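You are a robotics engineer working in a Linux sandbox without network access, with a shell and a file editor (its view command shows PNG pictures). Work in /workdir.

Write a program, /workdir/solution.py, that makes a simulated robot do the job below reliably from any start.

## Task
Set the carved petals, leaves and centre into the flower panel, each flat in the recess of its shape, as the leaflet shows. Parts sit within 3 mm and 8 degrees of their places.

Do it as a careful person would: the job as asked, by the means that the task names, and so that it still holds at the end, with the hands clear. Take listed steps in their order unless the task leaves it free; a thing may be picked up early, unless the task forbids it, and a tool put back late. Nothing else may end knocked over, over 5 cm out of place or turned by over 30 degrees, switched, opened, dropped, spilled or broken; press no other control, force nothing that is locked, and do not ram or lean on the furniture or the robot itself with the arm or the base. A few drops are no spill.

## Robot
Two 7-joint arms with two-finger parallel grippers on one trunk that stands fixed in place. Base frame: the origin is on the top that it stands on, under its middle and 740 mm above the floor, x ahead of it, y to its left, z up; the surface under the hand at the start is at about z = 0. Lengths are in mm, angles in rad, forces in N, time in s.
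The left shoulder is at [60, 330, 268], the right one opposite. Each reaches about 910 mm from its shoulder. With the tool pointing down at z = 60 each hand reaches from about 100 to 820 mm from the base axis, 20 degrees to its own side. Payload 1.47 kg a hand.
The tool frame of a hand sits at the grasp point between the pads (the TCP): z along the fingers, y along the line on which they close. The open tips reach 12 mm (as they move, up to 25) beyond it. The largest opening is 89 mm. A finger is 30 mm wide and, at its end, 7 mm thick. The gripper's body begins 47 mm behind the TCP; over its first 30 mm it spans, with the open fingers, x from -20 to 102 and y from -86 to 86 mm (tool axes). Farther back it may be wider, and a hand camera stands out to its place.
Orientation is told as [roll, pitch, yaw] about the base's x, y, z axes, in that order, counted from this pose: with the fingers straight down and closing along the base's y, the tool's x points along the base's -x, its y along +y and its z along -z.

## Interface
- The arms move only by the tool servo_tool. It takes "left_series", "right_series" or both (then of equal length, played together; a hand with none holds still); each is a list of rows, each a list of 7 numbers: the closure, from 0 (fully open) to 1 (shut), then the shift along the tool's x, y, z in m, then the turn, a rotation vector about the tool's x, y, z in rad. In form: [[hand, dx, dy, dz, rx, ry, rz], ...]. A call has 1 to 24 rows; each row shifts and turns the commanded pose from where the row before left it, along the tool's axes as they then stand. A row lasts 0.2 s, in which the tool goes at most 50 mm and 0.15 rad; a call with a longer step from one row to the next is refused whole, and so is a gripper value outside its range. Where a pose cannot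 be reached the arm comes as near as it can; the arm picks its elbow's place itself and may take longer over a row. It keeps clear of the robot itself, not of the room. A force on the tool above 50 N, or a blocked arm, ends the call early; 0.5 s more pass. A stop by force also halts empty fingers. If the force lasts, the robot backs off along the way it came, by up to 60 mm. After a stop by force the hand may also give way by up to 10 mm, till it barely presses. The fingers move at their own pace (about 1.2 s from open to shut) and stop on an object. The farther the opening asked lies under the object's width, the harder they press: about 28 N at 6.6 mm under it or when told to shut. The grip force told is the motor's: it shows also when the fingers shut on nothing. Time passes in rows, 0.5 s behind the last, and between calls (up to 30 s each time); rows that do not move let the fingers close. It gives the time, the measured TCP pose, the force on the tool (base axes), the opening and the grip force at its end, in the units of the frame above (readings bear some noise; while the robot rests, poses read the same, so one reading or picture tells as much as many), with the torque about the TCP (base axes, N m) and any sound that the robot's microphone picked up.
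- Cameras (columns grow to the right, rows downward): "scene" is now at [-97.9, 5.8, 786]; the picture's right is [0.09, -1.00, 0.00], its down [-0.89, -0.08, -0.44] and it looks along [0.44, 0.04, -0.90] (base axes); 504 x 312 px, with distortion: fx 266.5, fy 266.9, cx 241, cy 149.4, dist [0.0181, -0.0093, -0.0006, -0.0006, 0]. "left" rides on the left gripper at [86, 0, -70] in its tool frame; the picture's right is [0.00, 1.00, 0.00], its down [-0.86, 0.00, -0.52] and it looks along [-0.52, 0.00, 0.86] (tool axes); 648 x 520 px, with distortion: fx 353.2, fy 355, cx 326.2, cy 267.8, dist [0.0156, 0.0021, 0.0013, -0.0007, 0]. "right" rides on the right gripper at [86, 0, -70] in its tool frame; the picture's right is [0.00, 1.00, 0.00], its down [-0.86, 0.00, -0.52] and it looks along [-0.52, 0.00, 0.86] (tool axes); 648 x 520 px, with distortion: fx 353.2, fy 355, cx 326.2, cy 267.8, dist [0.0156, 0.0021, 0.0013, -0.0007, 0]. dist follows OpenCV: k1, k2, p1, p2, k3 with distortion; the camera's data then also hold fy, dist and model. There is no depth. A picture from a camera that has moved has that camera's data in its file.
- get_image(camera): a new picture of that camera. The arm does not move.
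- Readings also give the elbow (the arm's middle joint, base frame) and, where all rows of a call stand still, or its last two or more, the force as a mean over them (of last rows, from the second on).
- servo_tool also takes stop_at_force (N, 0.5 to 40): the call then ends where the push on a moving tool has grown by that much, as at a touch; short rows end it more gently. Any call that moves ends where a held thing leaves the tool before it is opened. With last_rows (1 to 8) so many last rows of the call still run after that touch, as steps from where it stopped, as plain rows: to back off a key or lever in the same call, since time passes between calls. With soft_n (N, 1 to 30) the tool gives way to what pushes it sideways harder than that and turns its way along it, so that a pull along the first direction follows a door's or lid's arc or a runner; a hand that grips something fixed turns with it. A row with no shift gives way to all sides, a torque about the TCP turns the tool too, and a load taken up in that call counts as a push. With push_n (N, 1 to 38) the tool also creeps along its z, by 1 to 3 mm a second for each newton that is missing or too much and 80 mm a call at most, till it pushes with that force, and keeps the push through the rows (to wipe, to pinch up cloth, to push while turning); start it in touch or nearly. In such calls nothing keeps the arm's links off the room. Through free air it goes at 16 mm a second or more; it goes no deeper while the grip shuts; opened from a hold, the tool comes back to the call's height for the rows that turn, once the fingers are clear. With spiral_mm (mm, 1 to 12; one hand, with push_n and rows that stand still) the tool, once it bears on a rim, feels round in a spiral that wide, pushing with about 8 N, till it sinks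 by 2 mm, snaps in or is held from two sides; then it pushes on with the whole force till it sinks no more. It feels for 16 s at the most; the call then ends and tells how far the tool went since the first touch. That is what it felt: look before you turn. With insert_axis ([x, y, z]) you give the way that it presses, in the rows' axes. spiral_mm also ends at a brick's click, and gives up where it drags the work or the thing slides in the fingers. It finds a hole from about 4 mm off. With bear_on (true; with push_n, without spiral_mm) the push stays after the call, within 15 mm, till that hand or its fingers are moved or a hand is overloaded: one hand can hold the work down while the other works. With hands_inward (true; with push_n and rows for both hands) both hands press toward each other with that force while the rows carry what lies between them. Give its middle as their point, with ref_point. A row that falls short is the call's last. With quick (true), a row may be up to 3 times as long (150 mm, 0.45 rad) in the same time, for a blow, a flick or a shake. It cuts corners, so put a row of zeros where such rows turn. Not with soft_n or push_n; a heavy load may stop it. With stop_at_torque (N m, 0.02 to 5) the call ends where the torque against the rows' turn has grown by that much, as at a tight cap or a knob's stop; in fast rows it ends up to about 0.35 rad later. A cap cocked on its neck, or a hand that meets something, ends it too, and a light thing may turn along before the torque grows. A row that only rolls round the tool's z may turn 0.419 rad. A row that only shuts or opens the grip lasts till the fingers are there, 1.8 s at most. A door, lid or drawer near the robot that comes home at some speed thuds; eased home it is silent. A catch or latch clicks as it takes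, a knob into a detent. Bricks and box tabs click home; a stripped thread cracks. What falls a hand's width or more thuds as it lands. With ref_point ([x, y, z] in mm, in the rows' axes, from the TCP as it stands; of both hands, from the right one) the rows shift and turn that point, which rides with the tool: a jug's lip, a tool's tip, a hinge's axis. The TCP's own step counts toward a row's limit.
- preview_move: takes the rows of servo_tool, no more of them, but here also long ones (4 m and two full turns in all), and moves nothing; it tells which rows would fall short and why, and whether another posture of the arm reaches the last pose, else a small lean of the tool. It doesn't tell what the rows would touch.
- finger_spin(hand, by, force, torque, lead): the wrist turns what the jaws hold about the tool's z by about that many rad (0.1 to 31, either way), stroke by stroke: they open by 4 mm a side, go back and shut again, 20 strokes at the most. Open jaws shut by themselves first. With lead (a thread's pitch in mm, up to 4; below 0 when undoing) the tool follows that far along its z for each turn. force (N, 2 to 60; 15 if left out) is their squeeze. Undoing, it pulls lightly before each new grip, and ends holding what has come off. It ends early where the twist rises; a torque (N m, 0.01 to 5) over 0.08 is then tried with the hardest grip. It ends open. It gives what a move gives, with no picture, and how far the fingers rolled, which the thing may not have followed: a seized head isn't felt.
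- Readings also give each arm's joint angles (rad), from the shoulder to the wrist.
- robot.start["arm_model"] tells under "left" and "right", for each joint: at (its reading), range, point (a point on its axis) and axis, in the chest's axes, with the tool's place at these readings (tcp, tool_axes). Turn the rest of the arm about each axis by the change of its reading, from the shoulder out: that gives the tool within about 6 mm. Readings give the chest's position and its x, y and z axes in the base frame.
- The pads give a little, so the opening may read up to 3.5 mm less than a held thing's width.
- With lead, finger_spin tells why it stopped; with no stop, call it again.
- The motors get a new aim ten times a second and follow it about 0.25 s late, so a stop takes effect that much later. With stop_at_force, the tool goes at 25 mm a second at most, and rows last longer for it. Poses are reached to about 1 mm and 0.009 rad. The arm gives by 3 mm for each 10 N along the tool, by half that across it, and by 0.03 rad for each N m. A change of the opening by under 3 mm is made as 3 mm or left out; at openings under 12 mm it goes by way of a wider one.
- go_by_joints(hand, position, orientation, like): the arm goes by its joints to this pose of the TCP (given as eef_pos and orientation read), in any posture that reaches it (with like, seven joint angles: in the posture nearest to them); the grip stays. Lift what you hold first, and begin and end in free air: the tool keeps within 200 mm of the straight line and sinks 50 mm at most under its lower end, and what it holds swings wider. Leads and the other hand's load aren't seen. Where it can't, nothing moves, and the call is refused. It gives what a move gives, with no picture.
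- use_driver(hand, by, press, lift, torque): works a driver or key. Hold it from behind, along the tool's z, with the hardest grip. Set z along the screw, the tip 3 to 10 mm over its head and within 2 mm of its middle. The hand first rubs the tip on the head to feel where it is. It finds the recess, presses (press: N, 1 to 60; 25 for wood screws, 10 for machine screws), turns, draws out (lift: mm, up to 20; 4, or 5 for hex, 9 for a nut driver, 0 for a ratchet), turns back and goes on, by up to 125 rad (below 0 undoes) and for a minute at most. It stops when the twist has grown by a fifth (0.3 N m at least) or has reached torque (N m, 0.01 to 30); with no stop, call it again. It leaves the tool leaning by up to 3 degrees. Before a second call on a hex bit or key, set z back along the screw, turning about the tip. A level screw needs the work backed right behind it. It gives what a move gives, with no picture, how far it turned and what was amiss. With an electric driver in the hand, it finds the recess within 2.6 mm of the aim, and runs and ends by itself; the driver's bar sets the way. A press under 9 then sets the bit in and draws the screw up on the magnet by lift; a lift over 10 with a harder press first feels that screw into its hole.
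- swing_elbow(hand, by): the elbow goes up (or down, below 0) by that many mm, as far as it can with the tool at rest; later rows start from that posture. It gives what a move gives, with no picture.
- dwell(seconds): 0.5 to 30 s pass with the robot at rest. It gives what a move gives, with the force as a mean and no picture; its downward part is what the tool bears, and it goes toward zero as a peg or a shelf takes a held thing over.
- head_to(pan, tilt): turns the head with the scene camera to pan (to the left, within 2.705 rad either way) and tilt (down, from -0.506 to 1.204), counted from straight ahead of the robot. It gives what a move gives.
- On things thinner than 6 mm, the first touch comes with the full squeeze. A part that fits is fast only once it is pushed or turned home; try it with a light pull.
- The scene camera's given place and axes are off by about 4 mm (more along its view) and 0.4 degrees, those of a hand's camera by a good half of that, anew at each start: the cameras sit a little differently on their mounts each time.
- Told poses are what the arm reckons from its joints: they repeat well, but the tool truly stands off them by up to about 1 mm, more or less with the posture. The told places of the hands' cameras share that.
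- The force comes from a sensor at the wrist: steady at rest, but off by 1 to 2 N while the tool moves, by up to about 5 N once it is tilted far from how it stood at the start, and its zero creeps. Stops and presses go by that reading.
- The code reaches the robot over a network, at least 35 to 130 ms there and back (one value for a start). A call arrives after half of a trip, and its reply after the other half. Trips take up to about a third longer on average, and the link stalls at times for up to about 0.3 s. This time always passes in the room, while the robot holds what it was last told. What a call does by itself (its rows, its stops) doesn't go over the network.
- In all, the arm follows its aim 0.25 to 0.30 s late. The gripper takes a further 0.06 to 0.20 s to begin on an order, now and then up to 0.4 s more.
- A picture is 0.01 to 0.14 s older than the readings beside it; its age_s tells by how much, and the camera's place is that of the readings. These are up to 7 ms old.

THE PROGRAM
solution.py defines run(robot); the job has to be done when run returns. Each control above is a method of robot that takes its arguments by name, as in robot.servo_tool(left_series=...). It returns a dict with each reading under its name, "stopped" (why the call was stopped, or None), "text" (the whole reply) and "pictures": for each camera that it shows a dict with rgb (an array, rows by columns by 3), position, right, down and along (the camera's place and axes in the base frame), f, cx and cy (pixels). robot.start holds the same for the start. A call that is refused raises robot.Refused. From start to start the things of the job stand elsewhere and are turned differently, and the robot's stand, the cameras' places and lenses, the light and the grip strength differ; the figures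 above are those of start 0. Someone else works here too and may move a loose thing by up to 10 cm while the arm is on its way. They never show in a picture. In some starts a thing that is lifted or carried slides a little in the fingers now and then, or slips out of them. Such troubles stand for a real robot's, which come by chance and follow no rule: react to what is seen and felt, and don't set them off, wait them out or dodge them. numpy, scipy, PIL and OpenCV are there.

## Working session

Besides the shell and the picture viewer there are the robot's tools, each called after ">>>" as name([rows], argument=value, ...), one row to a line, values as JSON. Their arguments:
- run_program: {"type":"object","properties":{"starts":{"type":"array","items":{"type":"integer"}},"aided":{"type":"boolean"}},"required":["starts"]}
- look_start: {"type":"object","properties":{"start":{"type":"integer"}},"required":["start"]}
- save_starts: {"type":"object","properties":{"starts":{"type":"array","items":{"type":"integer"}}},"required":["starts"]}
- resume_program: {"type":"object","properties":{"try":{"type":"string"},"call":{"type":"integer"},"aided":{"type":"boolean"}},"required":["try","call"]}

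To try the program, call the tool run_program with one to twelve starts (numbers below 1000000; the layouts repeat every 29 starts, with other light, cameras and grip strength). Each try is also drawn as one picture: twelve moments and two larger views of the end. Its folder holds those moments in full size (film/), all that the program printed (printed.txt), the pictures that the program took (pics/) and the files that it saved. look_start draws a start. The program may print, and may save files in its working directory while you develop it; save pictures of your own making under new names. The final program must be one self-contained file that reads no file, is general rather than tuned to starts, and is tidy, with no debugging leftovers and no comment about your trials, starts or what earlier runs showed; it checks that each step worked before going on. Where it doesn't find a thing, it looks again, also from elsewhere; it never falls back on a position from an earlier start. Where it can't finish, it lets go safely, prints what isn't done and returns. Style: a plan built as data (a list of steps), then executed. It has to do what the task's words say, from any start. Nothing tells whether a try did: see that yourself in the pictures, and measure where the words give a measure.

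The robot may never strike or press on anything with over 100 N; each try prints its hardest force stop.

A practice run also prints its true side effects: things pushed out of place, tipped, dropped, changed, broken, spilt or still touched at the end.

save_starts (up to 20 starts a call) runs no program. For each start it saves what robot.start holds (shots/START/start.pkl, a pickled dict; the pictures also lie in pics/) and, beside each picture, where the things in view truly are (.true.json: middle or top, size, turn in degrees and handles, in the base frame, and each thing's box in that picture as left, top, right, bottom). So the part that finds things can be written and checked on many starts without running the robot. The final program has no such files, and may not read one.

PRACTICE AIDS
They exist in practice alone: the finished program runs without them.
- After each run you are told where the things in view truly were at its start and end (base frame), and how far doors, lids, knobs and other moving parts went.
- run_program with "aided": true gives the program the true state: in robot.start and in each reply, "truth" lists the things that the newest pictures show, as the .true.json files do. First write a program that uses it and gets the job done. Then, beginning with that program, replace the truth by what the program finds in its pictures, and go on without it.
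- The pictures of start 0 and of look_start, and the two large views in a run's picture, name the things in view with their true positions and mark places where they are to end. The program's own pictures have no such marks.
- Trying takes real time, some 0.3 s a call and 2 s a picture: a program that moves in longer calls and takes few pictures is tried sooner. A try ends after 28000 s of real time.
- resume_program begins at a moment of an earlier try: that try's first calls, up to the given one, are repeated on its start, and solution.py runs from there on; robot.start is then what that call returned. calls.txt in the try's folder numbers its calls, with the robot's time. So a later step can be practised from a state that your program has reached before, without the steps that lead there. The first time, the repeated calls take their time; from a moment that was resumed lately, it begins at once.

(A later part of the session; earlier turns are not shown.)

```bash
cd /workdir; cat src/c_panel.py src/c_stray.py src/d_room.py src/e_arm.py
```

```text
# ---------------------------------------------------------------- finding the panel

def panel_hulls(panel):
    slab = box((-PANEL_HALF[0], PANEL_HALF[0]), (-PANEL_HALF[1], PANEL_HALF[1]), (0, PANEL_TOP))
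    return [apply(panel, piece) for piece in [slab] + CLAMPS]


def locate_panel(views):
    """The panel's rough pose, from the patch of its colour and size in a top view; None if there is none."""
    cell = 3.0
    grid = np.stack(np.meshgrid(np.arange(0, 800, cell), np.arange(-800, 800, cell), [PANEL_TOP], indexing="ij"), -1)
    grid = grid[:, :, 0]
    votes = np.zeros(grid.shape[:2])
    for view in views:
        unlike = view.unlike(PANEL_WOOD, MAT, TABLE, PALE)
        wooden = np.where(unlike[0] < np.minimum(unlike[1:].min(0), 0.3), 1.0, -1.0)
        votes += view.pick(wooden * ~view.fingers(12), view.project(grid), 0)
    solid = grown(grown(ndimage.binary_fill_holes(votes > 0), -8), 8)
    best, least = None, 30.0
    for blob in blobs(solid, 3000):
        corners = cv2.boxPoints(cv2.minAreaRect(grid[blob][:, :2].astype(np.float32)))
        short, long = sorted([corners[1] - corners[0], corners[2] - corners[1]], key=np.linalg.norm)
        misfit = abs(np.linalg.norm([short, long], axis=1) - 2 * PANEL_HALF).max()
        if misfit < least:
            best, least = upright(*corners.mean(0), 0, np.arctan(-long[0] / long[1])), misfit
    return best


def recess_edges(view, panel, recesses, hidden, reach):
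    """Where a view shows the borders of the recesses' pale floors.

    Gives points in the panel's frame, the normals there, the pixels found and their weights.
    """
    rims = np.concatenate([apply(recess.pose, at_height(recess.shape.outline, 0)) for recess in recesses])
    normals = np.concatenate([at_height(outward(recess.shape.outline), 0) @ recess.pose[:3, :3].T
                              for recess in recesses])
    rims += RECESS_PLAY * normals
    wall_in_sight = ((apply(panel, rims) - view.eye) * (normals @ panel[:3, :3].T)).sum(1) > 0
    rims[:, 2] = np.where(wall_in_sight, RECESS_FLOOR, PANEL_TOP)
    pixels = view.project(apply(panel, rims))
    along = unit(view.project(apply(panel, rims + 0.1 * np.cross(UP, normals))) - pixels)
    normals = np.c_[-along[:, 1], along[:, 0]]
    offsets, clear, colours = edge_offsets(view, pixels, normals, reach)
    paler = colours[:, 0] < PANEL_WOOD[0] - 0.1
    return rims, normals, pixels + normals * offsets[:, None], clear * paler * ~view.pick(hidden, pixels, True)


def fit_panel(views, guess):
    """Fits the panel's pose and the cameras' mounts to the empty recesses.

    Gives the pose and the share of the borders in sight that agree with it.
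    """
    cameras = list(dict.fromkeys(view.camera for view in views))
    hidden = [view.fingers(12) for view in views]
    leeway = np.r_[10, 10, 0.05, np.tile([4, 4, 4, 0.008, 0.008, 0.008], len(cameras)), np.full(3 * len(views), 0.1)]

    def placed(x):
        for camera, step in zip(cameras, x[3:3 + 6 * len(cameras)].reshape(-1, 6)):
            camera.mount = nudged(camera.told_mount, step)
        return nudged(guess, [x[0], x[1], 0, 0, 0, x[2]])

    def misses(x):
        panel, sways = placed(x), x[-3 * len(views):].reshape(-1, 3)
        return np.concatenate([((view.project(apply(panel, rims) + sway) - found) * normals).sum(1)
                               for view, sway, (rims, normals, found, _) in zip(views, sways, edges)])

    x = np.zeros(len(leeway))
    for reach in (8, 6, 4, 3, 2, 2):
        panel, sways = placed(x), x[-3 * len(views):].reshape(-1, 3)
        edges = [recess_edges(view, shift(*sway) @ panel, RECESSES, mask, reach)
                 for view, sway, mask in zip(views, sways, hidden)]
        weights = np.concatenate([edge[-1] for edge in edges])
        x = settle(misses, 0.1 * weights, x, leeway, 0.3 * reach)
    agreement = np.mean(abs(misses(x))[weights > 0.2] < 0.7) if (weights > 0.2).sum() > 300 else 0.0
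    return placed(x), agreement


# ---------------------------------------------------------------- finding a part that may lie in any attitude

TUMBLED = np.array([8, 8, 8, 0.5, 0.5, 0.5])
ATTITUDES = np.array([turn(2, heading * np.pi / 6) @ turn(1, tilt * np.pi / 6) @ turn(2, spin * np.pi / 6)
                      for tilt, heading, spin in product(range(7), range(12), range(12)) if tilt % 6 or not spin])

# A view, its hidden pixels, and for each pixel how much it looks like the part, from -1 to 1.
Clue = namedtuple("Clue", "view hidden likeness")


def clue_in(view, shape, panel, known):
    """What a view tells about a part that is none of the known ones (given by their hulls)."""
    own, wood, floor, *others = view.unlike(shape.colour, PANEL_WOOD, RECESS_WOOD, MAT, TABLE, PALE)
    slab, *clamps = panel_hulls(panel)
    backdrop = np.minimum(np.min(others, 0), np.where(view.covered([slab], 2), np.minimum(wood, floor), 0.45))
    hidden = view.fingers(6) | view.covered(known + clamps, 2)
    return Clue(view, hidden, np.clip((backdrop - own) / 0.08, -1, 1) * ~hidden)


def likely_places(clues):
    """The places where the views agree on a patch of the part's colour, with how well they do."""
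    grid = np.stack(np.meshgrid(np.arange(-40, 800, 4), np.arange(-700, 700, 4), (10, 20, 30, 40), indexing="ij"), -1)
    votes, voters = np.zeros((2, *grid.shape[:3]))
    for view, hidden, likeness in clues:
        pixels = view.project(grid)
        votes += view.pick(np.maximum(likeness, 0), pixels, 0)
        voters += view.pick(~hidden, pixels, False)
    votes /= np.maximum(voters, 2)
    patches = ndimage.gaussian_filter(votes, (1.5, 1.5, 0)) - ndimage.gaussian_filter(votes, (7, 7, 0))
    peaks = (patches == ndimage.maximum_filter(patches, 13)) & (patches > 0.2)
    return grid[peaks].astype(float), patches[peaks]


def fit_tumbled(clues, shape, place):
    """The pose that best explains the clues at about a place, and how well it does (from 0 to 1)."""
    views, hidden, _ = zip(*clues)
    moments = cv2.moments(shape.outline.astype(np.float32))
    # The search moves a frame in the part's centroid.
    foot = shift(-moments["m10"] / moments["m00"], 0, -shape.height / 2)
    steps = np.r_[np.eye(6), -np.eye(6)] * [1, 1, 1, 0.06, 0.06, 0.06]

    def coverage(frame):
        return sum(likeness[view.covered([apply(frame @ foot, shape.points)])].sum() for view, _, likeness in clues)

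    def climbed(frame):
        score = coverage(frame)
        for size, step in product((4, 4, 2, 2, 1), steps):
            trial = nudged(frame, size * step)
            score, frame = max((score, frame), (coverage(trial), trial), key=lambda pair: pair[0])
        return frame

    def fitted(frame):
        fit = fit_part(views, shape, climbed(frame) @ foot, TUMBLED, hidden=hidden)
        bodies = [view.covered([apply(fit.pose, shape.points)]) for view in views]
        common = sum((body & (clue.likeness > 0)).sum() for body, clue in zip(bodies, clues))
        either = sum((body & ~clue.hidden | grown(body, 6) & (clue.likeness > 0)).sum()
                     for body, clue in zip(bodies, clues))
        # From above, a part looks much the same upside down and a little lower; but it has to rest on something.
        unrest = abs(apply(fit.pose, shape.points)[:, 2].min() - [0, RECESS_FLOOR, PANEL_TOP]).min()
        return fit.pose, ((fit.agreement + common / max(either, 1)) / 2 - 0.04 * min(unrest, 3)) * (fit.seen > 0.3)

    place = climbed(max(shift(*place) @ ATTITUDES[::5], key=coverage))[:3, 3]
    best = max(map(fitted, sorted(shift(*place) @ ATTITUDES, key=coverage)[-16:]), key=lambda fit: fit[1])
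    flips = [best[0] @ np.linalg.inv(foot) @ turn(axis, np.pi) for axis in range(3)]
    return max([best, *map(fitted, flips)], key=lambda fit: fit[1])


# ---------------------------------------------------------------- what stands in the way

# Convex bodies are kept as their extents along these directions.
FACETS = np.r_[at_height(disc_outline(2), 0), unit(at_height(disc_outline(2)[::2], 1)), [UP, -UP]]


class Solid:
    """A convex body, given by points in its own frame."""

    def __init__(self, pose, points):
        self.inverse, self.extents = np.linalg.inv(pose), (points @ FACETS.T).max(0)
        hull = apply(pose, points)
        self.low, self.high = hull.min(0), hull.max(0)

    def lower(self, spare, points, radii):
        """Lowers the room that spheres have to spare to what this body leaves them, if that is little."""
        near = np.arange(len(points))
        for axis in (1, 0, 2):
            values, margins = points[near, axis], radii[near] + 15
            near = near[(values > self.low[axis] - margins) & (values < self.high[axis] + margins)]
        if len(near):
            own = (apply(self.inverse, points[near]) @ FACETS.T - self.extents).max(-1)
            spare[near] = np.minimum(spare[near], own - radii[near])


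# The robot's upright parts, as (x, y, radius, height).
MAST = (0.0, 0.0, 50.0, 900.0)


def base_posts(shoulder):
    x, y, z = shoulder
    return [(x, y, 64.0, 14.0), (x, y, 50.0, 150.0), (x, y, 55.0, z + 40)]


def ground_pixels(view, known):
    """The pixels that show the bare mat or table, or one of the known low things."""
    mat, table, pale, *wood = view.unlike(MAT, TABLE, PALE, *[shape.colour for shape in SHAPES])
    bare = (np.minimum(mat, table) < np.minimum(pale, np.min(wood, 0))) & ((mat < 0.25) | (table < 0.2))
    ground = cv2.blur((bare | view.covered(known, 3)).astype(np.float32), (5, 5)) > 0.45
    ground = ~np.any([np.zeros_like(ground)] + blobs(grown(grown(~ground, -4), 4), 300), 0)
    return np.any([np.zeros_like(ground)] + blobs(ground, 2500), 0)


class Room:
    """The space that unknown things may fill: whatever no camera has looked through."""

    CORNER, CELL, COUNT = np.array([-120.0, -900.0, 4.0]), np.array([5.0, 5.0, 8.0]), (192, 361, 35)

    def __init__(self, views, known, posts):
        post_hulls = [np.r_[at_height(disc_outline(2 * radius + 16) + [x, y], 0),
                            at_height(disc_outline(2 * radius + 16) + [x, y], min(height, 300))]
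                      for x, y, radius, height in posts]
        shown = []
        for view in views:
            facing = [hull for hull in post_hulls if ((hull - view.eye) @ view.pose[:3, 2]).min() > 10]
            blind = view.fingers(12) | view.covered(facing)
            shown.append(np.where(blind, 0, np.where(ground_pixels(view, known), 1, 2)).astype(np.uint8))
        floor = np.moveaxis(np.indices(self.COUNT[:2]), 0, -1).reshape(-1, 2) * self.CELL[:2] + self.CORNER[:2]
        self.filled = np.zeros(self.COUNT, bool)
        below = np.zeros(self.COUNT[:2], bool)
        for level in range(self.COUNT[2]):
            points = at_height(floor, self.CORNER[2] + level * self.CELL[2])
            sights = np.array([view.pick(image, view.project(points), 0) for view, image in zip(views, shown)])
            free, covered = ((sights == code).any(0).reshape(below.shape) for code in (1, 2))
            filled = grown(grown(~free & (covered | below), -1), 1)
            if level == 0:
                # Things overhang only where their footprint has a notch, as a folded card does.
                footprint = grown(grown(filled, 20), -20) | filled
            below = filled & footprint & (grown(below, 1) | (level == 0))
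            self.filled[..., level] = below
        self.distance = ndimage.distance_transform_edt(
            np.pad(~self.filled, ((0, 0), (0, 0), (0, 14)), constant_values=True), self.CELL).astype(np.float32)

    def free_around(self, points):
        """How far points are from the unknown things."""
        cells = np.moveaxis((points - self.CORNER) / self.CELL, -1, 0)
        return ndimage.map_coordinates(self.distance, cells, order=1, mode="nearest") - 4

    def spare(self, points, radii, posts, solids):
        """How far spheres stay from the table, the robot's trunk, the unknown things and the given solids."""
        radii = np.broadcast_to(radii, points.shape[:-1])
        distances = np.minimum(self.free_around(points), points[..., 2])
        for x, y, radius, height in posts:
            beside = np.sqrt((points[..., 0] - x) ** 2 + (points[..., 1] - y) ** 2) - radius
            distances = np.minimum(distances, np.maximum(beside, points[..., 2] - height))
        spare = distances - radii
        low = points[..., 2] - radii < max(solid.high[2] for solid in solids) + 15
        points, radii, least = points[low], radii[low], spare[low]
        for solid in solids:
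            solid.lower(least, points, radii)
        spare[low] = least
        return spare


# ---------------------------------------------------------------- the arms

DOWN = np.diag([-1.0, 1.0, -1.0, 1.0])
UPPER_ARM, FOREARM, FOREARM_BEND = 297.7, 351.2, 0.2225
WRIST_BACK, WRIST_ASIDE = 247.0, 76.0
REACH = (140.0, 625.0)
EASY_TWIST, MOST_TWIST = 2.4, 2.85
PARKED_JOINTS = [-0.6, -0.15, 0.0, 1.8, 0.0, 1.5, 0.0]


def hand_spheres():
    """Spheres round the gripper, the camera and the wrist, in the tool's frame.

    Gives their places, how these shift with the pads and with the fingertips, and radii that include a margin.
    """
    pieces = [(box(np.linspace(-15, 15, 7), (0, 7), (0, -4, -10, -17)), 1, 1, 1.0),
              (box((-15, 0, 15), (0, 13), (-21,)), 1, 1, 1.5),
              (box((-15, 0, 15), (0, 13), (-30, -42)), 1, 1, 2.5),
              (box((-18, 18), (24,), (-44,)), 1, 1, 5.0),
              (box((-20, 20), (42,), (-52, -80)), 1, 0, 6.0),
              (box((60, 102), (0, 45), (-52, -85)), 0, 0, 6.0),
              (box((0,), (18,), (-95,)), 0, 0, 46.0),
              (box((0,), (0,), (-135, -175, -215, -250)), 0, 0, 54.0)]
    spheres = [(point * [1, side, 1], [0, side * pad, 0], [0, 0, tip], radius)
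               for points, pad, tip, radius in pieces for point in points for side in (1, -1)]
    return [np.array(column) for column in zip(*spheres)]


HAND, WITH_PAD, WITH_TIP, HAND_RADII = hand_spheres()


def hand_points(poses, openings):
    """The middles of the hand's spheres at each pose."""
    openings = np.reshape(openings, (-1, 1, 1))
    return apply(poses, HAND + openings / 2 * WITH_PAD + fingertip(openings) * WITH_TIP)


def split_turn(pose):
    """The tool's yaw, and its lean from straight down as a rotation vector in the yawed frame."""
    rotation = Rotation.from_matrix((pose @ DOWN)[:3, :3])
    yaw = 2 * np.arctan2(*rotation.as_quat()[2:])
    return yaw, (Rotation.from_rotvec(-yaw * UP) * rotation).as_rotvec()


def line(start, end, pace=10.0):
    """Poses along the straight way from start to end, both included."""
    step = difference(start, end)
    count = int(np.ceil(max(np.linalg.norm(step[:3]), 200 * np.linalg.norm(step[3:])) / pace)) + 1
    return np.array([nudged(start, step * share) for share in np.linspace(0, 1, max(count, 2))])


def paced(path, stride):
    """The poses that successive rows reach along a path, starting and ending gently."""
    steps = np.array([difference(a, b) for a, b in zip(path, path[1:])])
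    rows = np.maximum(np.linalg.norm(steps[:, :3], axis=1) / stride, np.linalg.norm(steps[:, 3:], axis=1) / 0.135)
    run = np.r_[0, np.cumsum(rows + 1e-9)]
    shares = np.ones(int(np.ceil(run[-1] + 1)) if run[-1] > 0.5 else 1)
    shares[[0, -1]] = 0.5
    marks = np.interp(np.cumsum(shares) / shares.sum() * run[-1], run, np.arange(len(run)))
    index = np.minimum(marks.astype(int), len(steps) - 1)
    return [nudged(path[i], steps[i] * (mark - i)) for i, mark in zip(index, marks)]


class Arm:
    """One arm: its readings, what it can reach, and its moves."""

    def __init__(self, robot, side):
        self.robot, self.side = robot, side
        self.model = robot.start["arm_model"][side]
        self.shoulder = np.add(self.model["point"][1], robot.start["chest position"])
        self.take(robot.start)
        self.asked = self.opening
        picture = robot.start["pictures"].get(side) or robot.get_image(camera=side)["pictures"][side]
        self.camera = Camera(np.linalg.inv(self.pose) @ camera_pose(picture))

    def take(self, reading):
        self.reading, self.opening = reading, reading[self.side + "_gripper_width"]
        self.joints = reading[self.side + "_joint angles"]
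        pose = shift(*reading[self.side + "_eef_pos"])
        pose[:3, :3] = Rotation.from_euler("xyz", reading[self.side + "_orientation"]).as_matrix()
        self.pose = pose @ DOWN

    @property
    def twist(self):
        """The last joint's angle about the tool's z."""
        return self.joints[6] * np.sign(np.dot(self.model["axis"][6], self.model["tool_axes"][2]))

    @property
    def holding(self):
        """Whether something keeps the fingers from closing as far as they are told to."""
        return self.opening > self.asked + 5

    @property
    def askew(self):
        """Whether the arm has wandered from the posture that its moves are planned for."""
        elbow = self.posture(self.pose[None])[3][0]
        return abs(self.joints[2]) > 1.2 or np.linalg.norm(elbow - self.reading[self.side + "_elbow"]) > 45

    def yaw_for(self, point, twist):
        """About the yaw at which the last joint stands at that angle, with the tool at a point."""
        return np.arctan2(*(point - self.shoulder)[1::-1]) + np.pi - twist

    def posture(self, poses):
        """With the elbow up: whether the poses are in easy reach, the last joint's angle, the wrist and the elbow."""
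        along = poses[:, :3, 2]
        head = poses[:, :3, 3] - WRIST_BACK * along - self.shoulder
        aside = unit(head * [1, 1, 0])
        for _ in range(8):
            wrist = head - WRIST_ASIDE * aside
            span, ahead = np.linalg.norm(wrist, axis=1), unit(wrist * [1, 1, 0])
            corner = np.arccos(np.clip((span ** 2 + FOREARM ** 2 - UPPER_ARM ** 2) / (2 * span * FOREARM), -1, 1))
            slope = (np.arcsin(wrist[:, 2] / span) - corner)[:, None]
            forearm = ahead * np.cos(slope - FOREARM_BEND) + UP * np.sin(slope - FOREARM_BEND)
            bend = (forearm * along).sum(1)
            aside = unit(forearm - bend[:, None] * along)
        elbow = wrist - FOREARM * (ahead * np.cos(slope) + UP * np.sin(slope))
        twist = np.arctan2((np.cross(aside, poses[:, :3, 0]) * along).sum(1), (aside * poses[:, :3, 0]).sum(1))
        easy = ((span > REACH[0]) & (span < REACH[1]) & (abs(bend) < 0.95) & ((aside * ahead).sum(1) > -0.2)
                & (ahead[:, 0] > -0.75) & (np.hypot(wrist[:, 0], wrist[:, 1]) > 90)
                & (np.linalg.norm(head - WRIST_ASIDE * aside - wrist, axis=1) < 3))
        return easy, twist, wrist + self.shoulder, elbow + self.shoulder

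    def room_from_columns(self, poses):
        """How much farther the hand stays from both arms' columns than the robot is sure to allow."""
        columns = self.shoulder[:2] * [[1, 1], [1, -1]]
        points = apply(poses, box((0,), (0,), (-38, -115)))[..., :2]
        return (np.linalg.norm(points[:, :, None] - columns, axis=-1) - [[130, 130], [100, 170]]).min((1, 2))

    def sweep(self, start, end, bulge=0.0, haste=0.0, erect=False):
        """Poses from start to end that turn the tool the way round that the last joint allows.

        The way bulges to its left by so many mm. With haste (from -1 to 1) the tool turns late or
        early. If erect, it points straight down on the middle of the way.
        """
        (yaw0, lean0), (yaw1, lean1) = split_turn(start), split_turn(end)
        twists = self.posture(np.array([start, end]))[1]
        rough0, rough1 = self.yaw_for(start[:3, 3], twists[0]), self.yaw_for(end[:3, 3], twists[1])
        yawing = rough1 + wrap(yaw1 - rough1) - rough0 - wrap(yaw0 - rough0)
        leaning = np.linalg.norm([lean0, lean1]) * 2.5 if erect else np.linalg.norm(lean1 - lean0)
        way = end[:3, 3] - start[:3, 3]
        size = max(np.linalg.norm(way) + abs(bulge), 150 * abs(yawing), 200 * leaning)
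        shares = np.linspace(0, 1, int(size * (1 + abs(haste) / 2) / 12) + 2)[:, None]
        hump = 4 * shares * (1 - shares)
        places = start[:3, 3] + shares * way + hump * bulge * unit(np.cross(UP, way))
        turned = shares + haste * hump / 4
        leans = (lean0 + turned * (lean1 - lean0)) * (1 - erect * hump)
        poses = upright(*places.T, yaw0 + yawing * turned[:, 0])
        poses[:, :3, :3] = poses[:, :3, :3] @ Rotation.from_rotvec(leans).as_matrix()
        return poses @ DOWN

    def rows(self, poses):
        closure = float(np.clip(1 - self.asked / FULL_OPENING, 0, 1))
        steps = [difference(np.eye(4), np.linalg.inv(a) @ b) for a, b in zip([self.pose, *poses], poses)]
        return [[closure, *map(float, step[:3] / 1000), *map(float, step[3:])] for step in steps]

    def would_reach(self, legs):
        """Asks the robot whether the arm can follow these legs from where it is."""
        spare_rows = (24 - len(legs)) / sum(len(leg) for leg in legs)
        poses = [leg[round(i)] for leg in legs
                 for i in np.linspace(0, len(leg) - 1, 2 + int(spare_rows * len(leg)))[1:]]
        try:
            return "fall short" not in self.robot.preview_move(**{self.side + "_series": self.rows(poses)})["text"]
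        except self.robot.Refused:
            return False

    def play(self, poses, **options):
        """Moves through the poses, one row each; gives the reason if the move was stopped."""
        while len(poses):
            poses = [*line(self.pose, poses[0], 25)[1:], *poses[1:]]
            batch, poses = poses[:24], poses[24:]
            try:
                self.take(self.robot.servo_tool(**{self.side + "_series": self.rows(batch)}, **options))
            except self.robot.Refused as refusal:
                raise Trouble(f"a move of the {self.side} hand was refused: {refusal}") from refusal
            stopped = self.reading["stopped"]
            if stopped and "left the tool" in stopped:
                raise Trouble(f"a part slipped out of the {self.side} hand")
            if "out of reach" in self.reading["text"]:
                raise Trouble(f"a pose was out of the {self.side} hand's reach")
            if stopped:
                return stopped
        return None

    def follow(self, legs, stride=45.0):
        """Moves freely along the legs and makes sure that the tool arrives."""
        stopped = self.play([pose for leg in legs for pose in paced(leg, stride)])
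        if stopped:
            raise Trouble(f"the {self.side} hand {stopped}")
        miss = difference(legs[-1][-1], self.pose)
        if np.linalg.norm(miss[:3]) > 12 or np.linalg.norm(miss[3:]) > 0.08:
            raise Trouble(f"the {self.side} hand did not arrive")

    def go(self, pose, stride=25.0):
        self.follow([line(self.pose, pose)], stride)

    def lift(self, height):
        self.go(shift(z=height) @ self.pose)

    def feel(self, start, end, force):
        """Moves slowly from start to end, or till the tool meets that force; tells whether it was stopped."""
        return bool(self.play(line(start, end, 4.0), stop_at_force=force))

    def push_down(self, force, **options):
        self.play([self.pose] * 2, push_n=force, insert_axis=[float(c) for c in -self.pose[2, :3]], **options)

    def set_opening(self, opening):
        self.asked = opening
        self.play([self.pose])

    def straighten(self):
        """Brings the parked arm into the posture that its moves are planned for."""
        try:
            self.take(self.robot.go_by_joints(hand=self.side, position=self.reading[self.side + "_eef_pos"],
                                              orientation=self.reading[self.side + "_orientation"], like=PARKED_JOINTS))
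        except self.robot.Refused:
            self.take(self.robot.swing_elbow(hand=self.side, by=100))

    def look(self):
        return View(self.robot.get_image(camera=self.side)["pictures"][self.side], self.camera, self.opening)

    def looking(self, eye, yaw, slant=0.0):
        """The tool pose that puts the camera at a point, looking down, or slanted back over the fingers."""
        level = upright(*eye, yaw) @ turn(1, -slant) @ rigid([[0, 1, 0], [1, 0, 0], -UP], (0, 0, 0))
        return level @ np.linalg.inv(self.camera.mount)
```

```bash
cd /workdir; cat src/f_plan.py; cat dev/hooks.py dev/drop.py dev/st.py dev/st2.py dev/build.py dev/x.py dev/ed.py
```

```text
# ---------------------------------------------------------------- choosing grips and ways

HOVER, LIFT, CARRY = 65.0, 30.0, 42.0
WIDE, NARROW = 18.0, 7.0
BULGES = (0, 60, -60, 130, -130, 210, -210)
# In degrees; above 0 the camera rises, below 0 it sinks toward the table.
LEANS = (0, 10, -10, 20, -20, 30, -28, -35, 43, 55)
RIGHTING_LEAN = 65
ALONGS = (0, 5, -5, 9, -9, 13, -13)
GRIP_HEIGHTS = {ROUND: (8.5, 11.0), LONG: (8.0, 9.5), SHORT: (8.0, 9.5), LEAF: (8.0, 9.5), CENTRE: (23.0,)}
NO_LOAD = np.zeros((0, 3))

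# Grips as arrays: the tool's pose in the part's frame, the part's width between the pads, and a cost.
Grips = namedtuple("Grips", "poses widths costs")
# The opening is that with which the hand comes; without a recess, the target is a place on the table.
Move = namedtuple("Move", "arm part grip width opening target recess")


@dataclass(eq=False)
class Part:
    shape: Shape
    pose: np.ndarray

    @property
    def middle(self):
        return apply(self.pose, self.shape.middle)[0]

    @property
    def toppled(self):
        """Whether it lies otherwise than upright on the table."""
        return tilt_of(self.pose) > 0.01 or self.pose[2, 3] > 0.01


def solid_of(shape, pose):
    return Solid(pose, shape.points * [1, 1, 1 + 1 / shape.height])


def backed(poses, distance):
    """Tool poses drawn back along the fingers."""
    return poses @ shift(z=-distance)


def raised(poses, height):
    return shift(z=height) @ poses


def some(grips, chosen):
    return Grips(*(column[chosen] for column in grips))


def grips_on(points, stances, costs, most_skew, give):
    """Grips on a convex body in each stance, for level closing directions all round, the cheapest first.

    A stance is a pose of the fingers' ends, seen from the middle between both contacts. The pads
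    sink in by the give. The skew is the angle between the closing direction and the line through the contacts.
    """
    found = []
    for closing in turn(2, np.arange(24) * np.pi / 12):
        own = points @ closing[:3, :3]
        near, far = (own[side * own[:, 1] > (side * own[:, 1]).max() - give].mean(0) for side in (1, -1))
        width = np.ptp(own[:, 1])
        skew = np.arctan(np.linalg.norm((near - far)[::2]) / width)
        if skew < most_skew and width < FULL_OPENING - WIDE:
            poses = closing @ shift(*(near + far) / 2) @ backed(stances, fingertip(width))
            found.append((poses, np.full(len(costs), width), costs + 3 * skew + 0.06 * width))
    grips = Grips(*map(np.concatenate, zip(*found)))
    return some(grips, np.argsort(grips.costs, kind="stable"))


def seating_grips(shape):
    """Grips on an upright part's wall that keep it true and stay above the panel.

    They differ in the closing direction, the lean about it, the place along the fingers' ends and the height.
    """
    choices = box(np.radians(LEANS), ALONGS, GRIP_HEIGHTS[shape])
    leans, alongs, heights = choices[abs(choices[:, 1] + 5 * np.sign(choices[:, 0])) <= 10].T
    costs = 1.5 * abs(leans) + (alongs / 12) ** 2 * np.cos(2 * leans) + 0.25 * (heights - heights.min())
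    stances = shift(z=heights) @ turn(1, leans) @ DOWN @ shift(-alongs)
    return grips_on(at_height(shape.outline, 0), stances, costs, 0.25, 0.15)


def shifting_grips(part):
    """Grips that will do for moving a part, however it lies."""
    leans, alongs, depths = box(np.radians(LEANS), ALONGS, (7, 4, 1, -2, -5)).T
    costs = 1.5 * abs(leans) + (alongs / 12) ** 2 + 0.15 * abs(depths - 4)
    stances = turn(1, leans) @ DOWN @ shift(-alongs, 0, depths)
    grips = grips_on(apply(part.pose, part.shape.points), stances, costs, 0.75, 1.0)
    grips = grips._replace(poses=np.linalg.inv(part.pose) @ grips.poses)
    x, y, z = np.moveaxis(apply(np.linalg.inv(grips.poses), part.shape.points), -1, 0)
    between_pads = (abs(x) < FINGER_HALF_WIDTH - 1) & (z < fingertip(grips.widths)[:, None] - 2)
    return some(grips, np.ptp(y * between_pads, axis=1) > grips.widths - 0.7)


def rests_for(shape, grips, leans):
    """For each grip, the most upright pose in which it can put the part down with one of the leans, and its cost."""
    rests, costs = [], []
    for lean in np.radians(leans):
        poses = turn(1, lean) @ DOWN @ np.linalg.inv(grips.poses)
        x, y, _ = apply(poses, shape.middle)[:, 0].T
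        rests.append(shift(-x, -y, -(poses[:, 2, :3] @ shape.points.T).min(1) - poses[:, 2, 3]) @ poses)
        clear = (hand_points(rests[-1] @ grips.poses, grips.widths)[..., 2] > HAND_RADII + 0.5).all(1)
        costs.append(np.where(clear, 4 * tilt_of(poses) + 1.5 * abs(lean), np.inf))
    return np.array(rests)[np.argmin(costs, 0), np.arange(len(grips.costs))], np.min(costs, 0)


def cheapest_first(grips, options_with):
    """The moves from options_with(grips), a list of costs and moves; dearer grips are weighed only when needed."""
    waiting, first, count = [], 0, 60
    while first < len(grips.costs):
        waiting = sorted(waiting + options_with(some(grips, slice(first, first + count))), key=lambda option: option[0])
        first, count = first + count, 2 * count
        while waiting and (first >= len(grips.costs) or waiting[0][0] < grips.costs[first] + 1.2):
            yield waiting.pop(0)[1]


def few_each(moves, count):
    """The first few moves of each arm with each part."""
    tries = Counter()
    for move in moves:
        tries[move.arm, move.part] += 1
        if tries[move.arm, move.part] <= count:
            yield move


class Planner:
    """Knows where everything is, and finds grips and ways that keep clear of it."""

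    def __init__(self, arms):
        self.arms = arms
        self.panel = self.room = None
        self.loose, self.seated, self.mishaps, self.remembered = [], set(), [], {}
        self.grips = {shape: seating_grips(shape) for shape in SHAPES}

    def avoid(self, arm):
        """Makes poses like the arm's present one dearer from now on."""
        self.mishaps.append((arm, arm.pose))
        self.remembered.clear()

    def seat(self, recess):
        return self.panel @ RECESSES[recess].pose

    def vacant(self, shape):
        return [i for i, recess in enumerate(RECESSES) if recess.shape is shape and i not in self.seated]

    def missing(self, shape):
        """Whether fewer loose parts of this kind are known than are still needed."""
        return len(self.vacant(shape)) > sum(part.shape is shape for part in self.loose)

    def standing(self, without=None):
        """Shapes and poses of all parts, loose or set."""
        return ([(part.shape, part.pose) for part in self.loose if part is not without]
                + [(RECESSES[i].shape, self.seat(i)) for i in self.seated])

    def panel_solids(self):
        return [Solid(self.panel, hull) for hull in panel_hulls(np.eye(4))]

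    def solids(self, without=None):
        return self.panel_solids() + [solid_of(*part) for part in self.standing(without)]

    def posts(self, arm):
        other = next(other for other in self.arms if other is not arm)
        return [MAST, *base_posts(arm.shoulder), *base_posts(other.shoulder), (*other.shoulder[:2], 70.0, 700.0)]

    def clearance(self, arm, poses, openings, solids, load=NO_LOAD, most_twist=MOST_TWIST):
        """The room to spare round the arm at each pose; far below 0 where the pose is out of easy reach.

        The load is a held part's points in the tool's frame.
        """
        easy, twist, wrist, elbow = arm.posture(poses)
        easy &= abs(twist) < most_twist
        spare = np.full(len(poses), -99.0)
        if easy.any():
            hand = hand_points(poses[easy], np.broadcast_to(openings, len(poses))[easy])
            forearm = wrist[easy, None] + (elbow - wrist)[easy, None] * np.linspace(0, 1, 6)[:, None]
            points = np.concatenate([hand, apply(poses, load)[easy], forearm], 1)
            radii = np.r_[HAND_RADII, np.zeros(load.shape[-2]), np.full(6, 62.0)]
            spare[easy] = self.room.spare(points, radii, self.posts(arm), solids).min(1)
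        return np.minimum(spare, 9 + arm.room_from_columns(poses) / 2)

    def standing_cost(self, arm, poses, widths, spread, solids, away=raised):
        """What it costs to come to each pose and to work the fingers there; infinite where it cannot be."""
        spare = np.full(len(poses), 30.0)
        for distance, extra in ((0, spread), (0, 0), (12, spread), (LIFT, spread), (HOVER, spread)):
            left = np.flatnonzero(spare > 0)
            if len(left):
                spare[left] = np.minimum(spare[left], self.clearance(
                    arm, away(poses[left], distance), widths[left] + extra, solids))
        strain = (arm.posture(poses)[1] / EASY_TWIST) ** 4 + 0.2 * np.maximum(6 - arm.room_from_columns(poses), 0)
        for failed in (pose for other, pose in self.mishaps if other is arm):
            strain += 3 * ((gap(poses, failed) < 15) & ((poses[:, :3, :3] * failed[:3, :3]).sum((1, 2)) > 2.8))
        return np.where(spare > 0, 1.2 / (1 + np.maximum(spare, 0)) + strain, np.inf)

    def pick_costs(self, arm, part, grips):
        """For each grip, the cost of taking the part with it and the opening to come with."""
        solids, poses = self.solids(part), part.pose @ grips.poses
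        costs = self.standing_cost(arm, poses, grips.widths, WIDE, solids, backed)
        tight = ~np.isfinite(costs)
        costs[tight] = 1 + self.standing_cost(arm, poses[tight], grips.widths[tight], NARROW, solids, backed)
        # The part may be touching something, so it is taken a little smaller.
        body = 0.88 * part.shape.points[::3] + 0.12 * part.shape.middle
        for distance in (12, LIFT):
            left = np.flatnonzero(np.isfinite(costs))
            loads = apply(np.linalg.inv(grips.poses[left]), body)
            blocked = self.clearance(arm, backed(poses[left], distance), grips.widths[left], solids, loads) <= 0
            costs[left[blocked]] = np.inf
        return costs + grips.costs, grips.widths + np.where(tight, NARROW, WIDE)

    def seating_costs(self, arm, target, grips, seated):
        """For each grip, the cost of setting a part into the target pose beside these seated parts."""
        key = (arm, target.tobytes(), grips.poses.tobytes(), frozenset(seated))
        if key not in self.remembered:
            solids = self.panel_solids() + [solid_of(RECESSES[i].shape, self.seat(i)) for i in seated]
            self.remembered[key] = self.standing_cost(arm, target @ grips.poses, grips.widths, NARROW, solids)
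        return self.remembered[key]

    @cached_property
    def keystone(self):
        """The recess that closes the ring of round petals.

        Only a corner of a leaning finger fits between two neighbours, so it is the one where that is easiest.
        """
        grips = self.grips[ROUND]
        grips = some(grips, tilt_of(grips.poses @ DOWN) > 0.7)
        return min(range(8), key=lambda i: min(
            (self.seating_costs(arm, self.seat(i), grips, set(range(8)) - {i}) + grips.costs).min() for arm in self.arms))

    def targets(self, shape):
        """The recesses to be filled next and the part's poses in them; the ring of round petals grows at its ends."""
        vacant = self.vacant(shape)
        if shape is ROUND and len(vacant) > 1:
            vacant = [i for i in vacant if i != self.keystone]
            vacant = [i for i in vacant if {(i + 1) % 8, (i - 1) % 8} & self.seated] or vacant
        return [(i, self.seat(i) @ turn(2, k * np.pi / 2)) for i in vacant for k in range(4 if shape is CENTRE else 1)]

    def direct_moves(self, parts):
        """Moves that take one of the parts (all of one kind) straight to a recess, the cheapest first."""
        targets = self.targets(parts[0].shape)

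        def options_with(grips):
            options = []
            for arm in self.arms:
                places = np.array([self.seating_costs(arm, seat, grips, self.seated) for _, seat in targets])
                usable = np.isfinite(places).any(0)
                fitting, places = some(grips, usable), places[:, usable]
                for part in parts if usable.any() else []:
                    costs, openings = self.pick_costs(arm, part, fitting)
                    totals = costs + places + np.linalg.norm(arm.pose[:3, 3] - part.pose[:3, 3]) / 600
                    for t, g in zip(*np.unravel_index(np.argsort(totals, axis=None)[:4], totals.shape)):
                        options.append((totals[t, g], Move(arm, part, fitting.poses[g], fitting.widths[g],
                                                           openings[g], targets[t][1], targets[t][0])))
            return [option for option in options if np.isfinite(option[0])]

        return cheapest_first(self.grips[parts[0].shape], options_with)

    def free_spots(self, part):
        """Places on the table with ample room for a part and for a leaning hand, the handiest first."""
        spots = box(np.arange(90, 600, 15), np.arange(-480, 481, 15), (10,))
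        solids, ring = self.solids(part), at_height(disc_outline(2)[::2], 0)
        room = np.zeros(len(spots))
        for radius in (0, 20, 35, 50, 65, 80):
            clear = self.room.spare(spots[:, None] + radius * ring, 7, self.posts(self.arms[0]), solids).min(1) > 0
            room = np.where(clear & (room >= radius - 20), radius + 1, room)
        reach = np.min([np.linalg.norm(spots - arm.shoulder, axis=1) for arm in self.arms], 0)
        costs = (np.linalg.norm(spots - self.panel[:3, 3], axis=1) - 5 * room
                 + 2 * np.maximum(400 - reach, 0) + np.maximum(240 - spots[:, 0], 0))
        chosen = []
        for spot in spots[[i for i in np.argsort(costs) if room[i] > 35]]:
            if len(chosen) < 10 and all(np.linalg.norm(spot - other) > 80 for other in chosen):
                chosen.append(spot)
        return [shift(x, y) for x, y, _ in chosen]

    def leads_on(self, part, pose):
        """Whether the part could go straight to a recess if it stood in that pose."""
        former, part.pose = part.pose, pose
        onward = next(self.direct_moves([part]), None)
        part.pose = former
        return onward is not None

    def placings(self, move):
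        """The move with its target shifted to free spots and turned to suit the arm, and the part's next move."""
        part = move.part
        for spot in self.free_spots(part):
            targets = spot @ turn(2, np.arange(12) * np.pi / 6) @ move.target
            costs = self.standing_cost(move.arm, targets @ move.grip, np.full(12, move.width), WIDE,
                                       self.solids(part), backed)
            targets = targets[np.argsort(costs)[:np.isfinite(costs).sum()]]
            fitting = (target for target in targets if part.toppled or self.leads_on(part, target))
            yield from (move._replace(target=target) for target in islice(fitting, 1))

    def shifting_moves(self, part, leans):
        """Moves that put a part down elsewhere, as upright as can be with these leans, the cheapest first."""
        grips = shifting_grips(part)
        grips = grips._replace(costs=grips.costs + rests_for(part.shape, grips, leans)[1])

        def options_with(grips):
            rests, options = rests_for(part.shape, grips, leans)[0], []
            for arm in self.arms:
                costs, openings = self.pick_costs(arm, part, grips)
                options += [(costs[g], Move(arm, part, grips.poses[g], grips.widths[g], openings[g], rests[g], None))
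                            for g in np.argsort(costs)[:3] if np.isfinite(costs[g])]
            return options

        moves = cheapest_first(some(grips, np.argsort(grips.costs)[:np.isfinite(grips.costs).sum()]), options_with)
        return (placed for move in few_each(moves, 6) for placed in islice(self.placings(move), 2))

    def moves(self, shape):
        """The moves worth trying with the loose parts of this kind, the best first; toppled ones go before all."""
        parts = [part for part in self.loose if part.shape is shape]
        for part in (part for part in parts if part.toppled):
            yield from self.shifting_moves(part, LEANS + (RIGHTING_LEAN,))
            yield from self.shifting_moves(part, LEANS[:7])
        ready = [part for part in parts if not part.toppled]
        if ready:
            yield from few_each(self.direct_moves(ready), 5)
        in_the_way = [other for other in self.loose if other.shape is not shape
                      and any(gap(other.pose, part.pose) < 75 for part in parts)]
        for part in ready + in_the_way:
            yield from self.shifting_moves(part, LEANS)

    def pressing_poses(self, arm, recess):
        """Poses in which shut fingers touch the top of a seated part, the best first."""
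        yaws = np.arange(12) * np.pi / 6
        poses = backed(self.seat(recess) @ upright(0, 0, RECESSES[recess].shape.height, yaws) @ DOWN, fingertip(0))
        costs = self.standing_cost(arm, raised(poses, 5), np.zeros(12), 0, self.solids()) + 2 * abs(np.sin(yaws))
        return poses[np.argsort(costs)[:np.isfinite(costs).sum()]]

    def route(self, arm, start, end, opening, solids, load=NO_LOAD):
        """Legs from one pose to another that keep clear of everything, if need be by way of the table's middle."""
        legs = self.way(arm, start, end, opening, solids, load)
        for height, twist in product((150, 300), (0, -1.5, 1.5)):
            place = self.panel[:3, 3] + [-30, 0, height]
            hub = upright(*place, arm.yaw_for(place, twist)) @ DOWN
            if not legs and self.clearance(arm, hub[None], opening, solids, load) > 10:
                onward = self.way(arm, hub, end, opening, solids, load)
                inward = onward and self.way(arm, start, hub, opening, solids, load)
                legs = inward and inward + onward
        return legs

    def way(self, arm, start, end, opening, solids, load):
        """Legs up, across and down that keep clear of everything, as low as can be; None if there are none."""

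        def spare_at(poses):
            return self.clearance(arm, poses, opening, solids, load, MOST_TWIST + 0.1)

        def is_free(poses):
            # Near its ends, a way may have as little room as they have.
            from_ends = np.linalg.norm(poses[:, None, :3, 3] - ends[:, :3, 3], axis=2)
            needed = np.clip((spare_at_ends - 1 + 0.15 * from_ends).min(1), -10, 10)
            return (spare_at(poses) > needed).all() and (abs(np.diff(arm.posture(poses)[1])) < 1).all()

        ends = np.array([start, end])
        spare_at_ends = spare_at(ends)
        bulges = [bulge for bulge in BULGES if abs(bulge) <= gap(start, end)]
        stances = (False, True) if tilt_of(ends @ DOWN).max() > 0.3 else (False,)
        for level in np.unique(np.minimum(ends[:, 2, 3].min() + [0, 15, 30, 45, 65, 100, 180, 280], 420)):
            a, b = (raised(pose, max(0, level - pose[2, 3])) for pose in ends)
            up, down = line(start, a), line(b, end)
            if not (is_free(up) and is_free(down)):
                continue
            for haste, erect, bulge in product((0, 1, -1), stances, bulges):
                across = arm.sweep(a, b, bulge, haste, erect)
                if is_free(across[::4]) and is_free(across):
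                    return [leg for leg in (up, across, down) if leg is across or abs(leg[0] - leg[-1]).max() > 1e-3]
        return None
_NOTES=[None];_ST={}
def _note(**k):
    if _NOTES[0] is None: _NOTES[0]=open('notes.pkl','wb')
    _pk.dump(dict(k,n=_R[0].n),_NOTES[0]);_NOTES[0].flush()
def _state(w): return dict(panel=w.panel,seated=set(w.seated),loose=[(p.shape.name,p.pose) for p in w.loose])
def _a(r,dt,job):
    w=job.world;_log('survey %.0fs panel'%dt,_p(w.panel),[sum(p.shape is s for p in w.loose) for s in SHAPES],len(job.views),[_d(difference(a.camera.told_mount,a.camera.mount)) for a in job.arms],'t',job.arms[0].reading['clock']);_note(kind='survey',filled=np.packbits(w.room.filled),**_state(w))
_wrap(Job,'survey',_a)
def _a(m,dt,job,shape):
    if m is None: _log('   NO MOVE',shape.name,'(%.0fs)'%dt,[_p(p.pose) for p in job.world.loose if p.shape is shape]);_note(kind='nomove',shape=shape.name,**_state(job.world));return
    a=m.arm;y,l=split_turn(m.part.pose@m.grip);j=a.reading[a.side+'_joint angles']
    _log('#%d t%.0f MOVE %s %s %s -> %s w%.1f o%.0f lean %s/%.0f twist %.2f j3 %.2f (%.0fs)'%(_R[0].n,a.reading['clock'],a.side,shape.name,_p(m.part.pose),m.recess if m.recess is not None else _p(m.target),m.width,m.opening,np.degrees(l[:2]).round(),np.degrees(split_turn(m.target@m.grip)[1][1]),a.twist,j[2],dt))
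_wrap(Job,'approach',_a)
_fp=fit_part
def fit_part(*a,**k):
    _ST['fit']=f=_fp(*a,**k);return f
_fpan=fit_panel
def fit_panel(*a):
    r=_fpan(*a);_log('   panel fit',len(a[0]),'%.2f'%r[1]);return r
_ft=fit_tumbled
def fit_tumbled(c,s,p):
    r=_ft(c,s,p);_log('   STRAY',len(c),p,_p(r[0]),'q %.2f'%r[1],_tr(s,r[0]).replace('tilt','true'));_note(kind='stray',shape=s.name,place=p,pose=r[0],q=r[1],count=len(c));return r
_wrap(Job,'confirm',lambda r,dt,job,m:_log('   seen' if r else '   NOT SEEN','a%.2f'%_ST['fit'].agreement,_tr(m.part.shape,m.part.pose)))
def _a(h,dt,m,held):
    T=m.arm.pose;_log('   hold a%.2f'%_ST['fit'].agreement,_d(difference(T@held,T@h)),'w',m.arm.opening,_tr(m.part.shape,T@h));_note(kind='hold',shape=m.part.shape.name,prior=held,held=h,target=m.target)
_wrap(Job,'check_hold',_a)
def _a(r,dt,arm,*a,**k): _ST['felt']=arm.pose;_ST['end']=a[1] if len(a)>1 else None;_ST['spiral']='spiral_mm' in k
_wrap(Arm,'feel',_a);_wrap(Arm,'push_down',_a)
def _a(r,dt,job,m,held):
    a=m.arm;_note(kind='in',ok=r,tool=_ST['felt'],held=held,target=m.target,shape=m.part.shape.name,side=a.side,recess=m.recess);_log('   in' if r else '   NOT IN','t%.0f'%a.reading['clock'],_d(difference(m.target,_ST['felt']@held)),'SPIRAL' if _ST['spiral'] else '');_ST['end']=None
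_wrap(Job,'insert',_a)
def _a(r,dt,job,m):
    h=np.nan if _ST['end'] is None else _ST['felt'][2,3]-_ST['end'][2,3]-5
    if _R[0].start.get('truth'): m.arm.look()
    _log('   press' if r else '   UNSEATED','%s h %.1f'%(m.part.shape.name,h),_tr(m.part.shape,m.target));_note(kind='done',h=h,shape=m.part.shape.name,target=m.target,recess=m.recess,seated=set(job.world.seated),panel=job.world.panel)
_wrap(Job,'press_home',_a)
_wrap(Job,'pick_up',lambda h,dt,job,m,*a:_note(kind='grasp',held=h,pose=m.part.pose,grip=m.grip,shape=m.part.shape.name))
for _n in('carry_out','set_part','review','attempt'): _wrap(Job,_n,lambda *a:None)
_wrap(Job,'search',lambda r,dt,job,shape,pt=None:_log('   SEARCH done',pt,'(%.0fs)'%dt))
_wrap(Job,'clues',lambda r,dt,job,views,shape:_note(kind='clues',shape=shape.name,count=len(views),**_state(job.world)))
_wrap(Arm,'look',lambda v,dt,arm:_note(kind='look',side=arm.side,told=arm.camera.told_mount,mount=arm.camera.mount,cast=arm.camera.cast,opening=arm.opening))
PLAN=[(getattr(Job,s[0].__name__),*s[1:]) for s in PLAN]
# survey, then for each kind: pick, tilt, drop somewhere, and let the program recover and set it
def _run(robot):
    job=Job(robot);job.raise_hands();job.survey();w=job.world
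    rng=np.random.default_rng(int(abs(robot.start['left_eef_pos'][0])*10)+SEED)
    carry=job.carry;todo=[]
    def bad_carry(move,held,target):
        if not todo or move.recess is None or target is not move.target: return carry(move,held,target)
        todo.pop();arm=move.arm;legs=job.carry_route(move,arm.pose,held,target);path=np.concatenate(legs)
        k=int(len(path)*(rng.uniform(.75,1) if rng.random()<.5 else rng.uniform(0.05,.75)));arm.follow([path[:max(k,2)]],30)
        if rng.random()<TILT:
            T=raised(arm.pose@shift(z=20)@turn(1,-rng.uniform(.9,1.15)-0*split_turn(arm.pose)[1][1])@shift(z=-20),rng.uniform(15,40))
            if w.clearance(arm,line(arm.pose,T),move.width,w.solids(move.part))[2:].min()>2 and arm.would_reach([line(arm.pose,T)]): arm.go(T)
        _log('   DROP',_p(arm.pose@held));arm.set_opening(move.width+30)
        raise Trouble('dropped on purpose')
    job.carry=bad_carry
    try:
        for i,r in enumerate(RECESSES):
            if i in SKIP: continue
            todo[:]=[1] if i in DROPS else []
            job.set_part(r.shape)
        if not SKIP: job.review()
    except Trouble as t: job.give_up(t)
    job.clear_hands()
SEED=0;TILT=.8;SKIP=();DROPS=(1,3,5,7,8,10,12,15,16,18)
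from S import *
def cases(pattern):
    for d in sorted(glob.glob('/workdir/runs/'+pattern)):
        R=Run(d.split('/')[-1]);cl=None
        for n in R.notes:
            if n['kind']=='clues': cl=n
            if n['kind']=='stray':
                V=[R.view(k) for k in [k for k in R.looks if k<=n['n']][-n['count']:]];sh=SH[n['shape']]
                known=[apply(p,SH[s].points) for s,p in cl['loose']]+[apply(cl['panel']@RECESSES[i].pose,RECESSES[i].shape.points) for i in cl['seated']]
                T=[t for v in V for t in v.truth or [] if NAME.get(t['name']) is sh and np.linalg.norm(t['centre']-n['place'])<30]
                yield d.split('/')[-1],n,sh,[clue_in(v,sh,cl['panel'],known) for v in V],(T[0] if T else None)
def show(C,sh,pose,size=200,mm=50):
    c=apply(pose,sh.middle)[0];ims=[crop(k.view,[(sh,pose)],c,mm,size,1.3) for k in C]
    for k in C:
        u=k.view.project(c);r=int(mm*353/np.linalg.norm(k.view.eye-c))
        ims.append(cv2.applyColorMap(cv2.resize(cv2.getRectSubPix((k.likeness*127+128).astype(np.uint8),(2*r,2*r),tuple(u)),(size,size)),cv2.COLORMAP_TURBO)[...,::-1])
    return ims
if __name__=='__main__':
    ims=[]
    for i,(run,n,sh,C,t) in enumerate(cases(sys.argv[1])):
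        if str(i) in sys.argv[2:]: ims+=show(C,sh,n['pose'])
    save('o.png',mont(ims,6))
from st import *
ims=[]
for pat in sys.argv[1:]:
  for i,(run,n,sh,C,t) in enumerate(cases(pat)):
    t0=time.time();pose,q=fit_tumbled(C,sh,n['place']);c=apply(pose,sh.middle)[0];tl=np.degrees(tilt_of(pose))
    bad=q<.7 or t is not None and (np.linalg.norm(c-t['centre'])>2.5 or abs(tl-t['tilt'])>8)
    print(run[3:],i,sh.name[:5],'z%.0f tilt %.0f q %.2f'%(c[2],tl,q),((t['centre']-c).round(1),t['tilt']) if t else '','%.0fs'%(time.time()-t0),'BAD' if bad else '')
    if bad and len(ims)<30: ims+=show(C,sh,pose,160,max(30,sh.points[:,0].max()*1.5))
if ims: save('o.png',mont(ims,6))
import glob,sys
def source(): return ''.join(open(f).read() for f in sorted(glob.glob('/workdir/src/[a-y]_*.py')))
def recorded(): return source()+open('/workdir/dev/rec.py').read().replace('#HOOKS',open('/workdir/dev/hooks.py').read())
if __name__=='__main__':
    open('/workdir/solution.py','w').write(source() if 'final' in sys.argv else recorded())
# python x.py snippet.py : solution.py = source + recorder + snippet (defines _run(robot))
import sys,build
open('/workdir/solution.py','w').write(build.recorded()+'\n'+open(sys.argv[1]).read())
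def sub(f,a,b):
    f='/workdir/'+f;s=open(f).read();assert s.count(a)==1,(f,a[:50],s.count(a));open(f,'w').write(s.replace(a,b))
def between(f,a,b,new):
    f='/workdir/'+f;s=open(f).read();i=s.index(a);j=s.index(b,i) if b else len(s);open(f,'w').write(s[:i]+new+s[j:])
```

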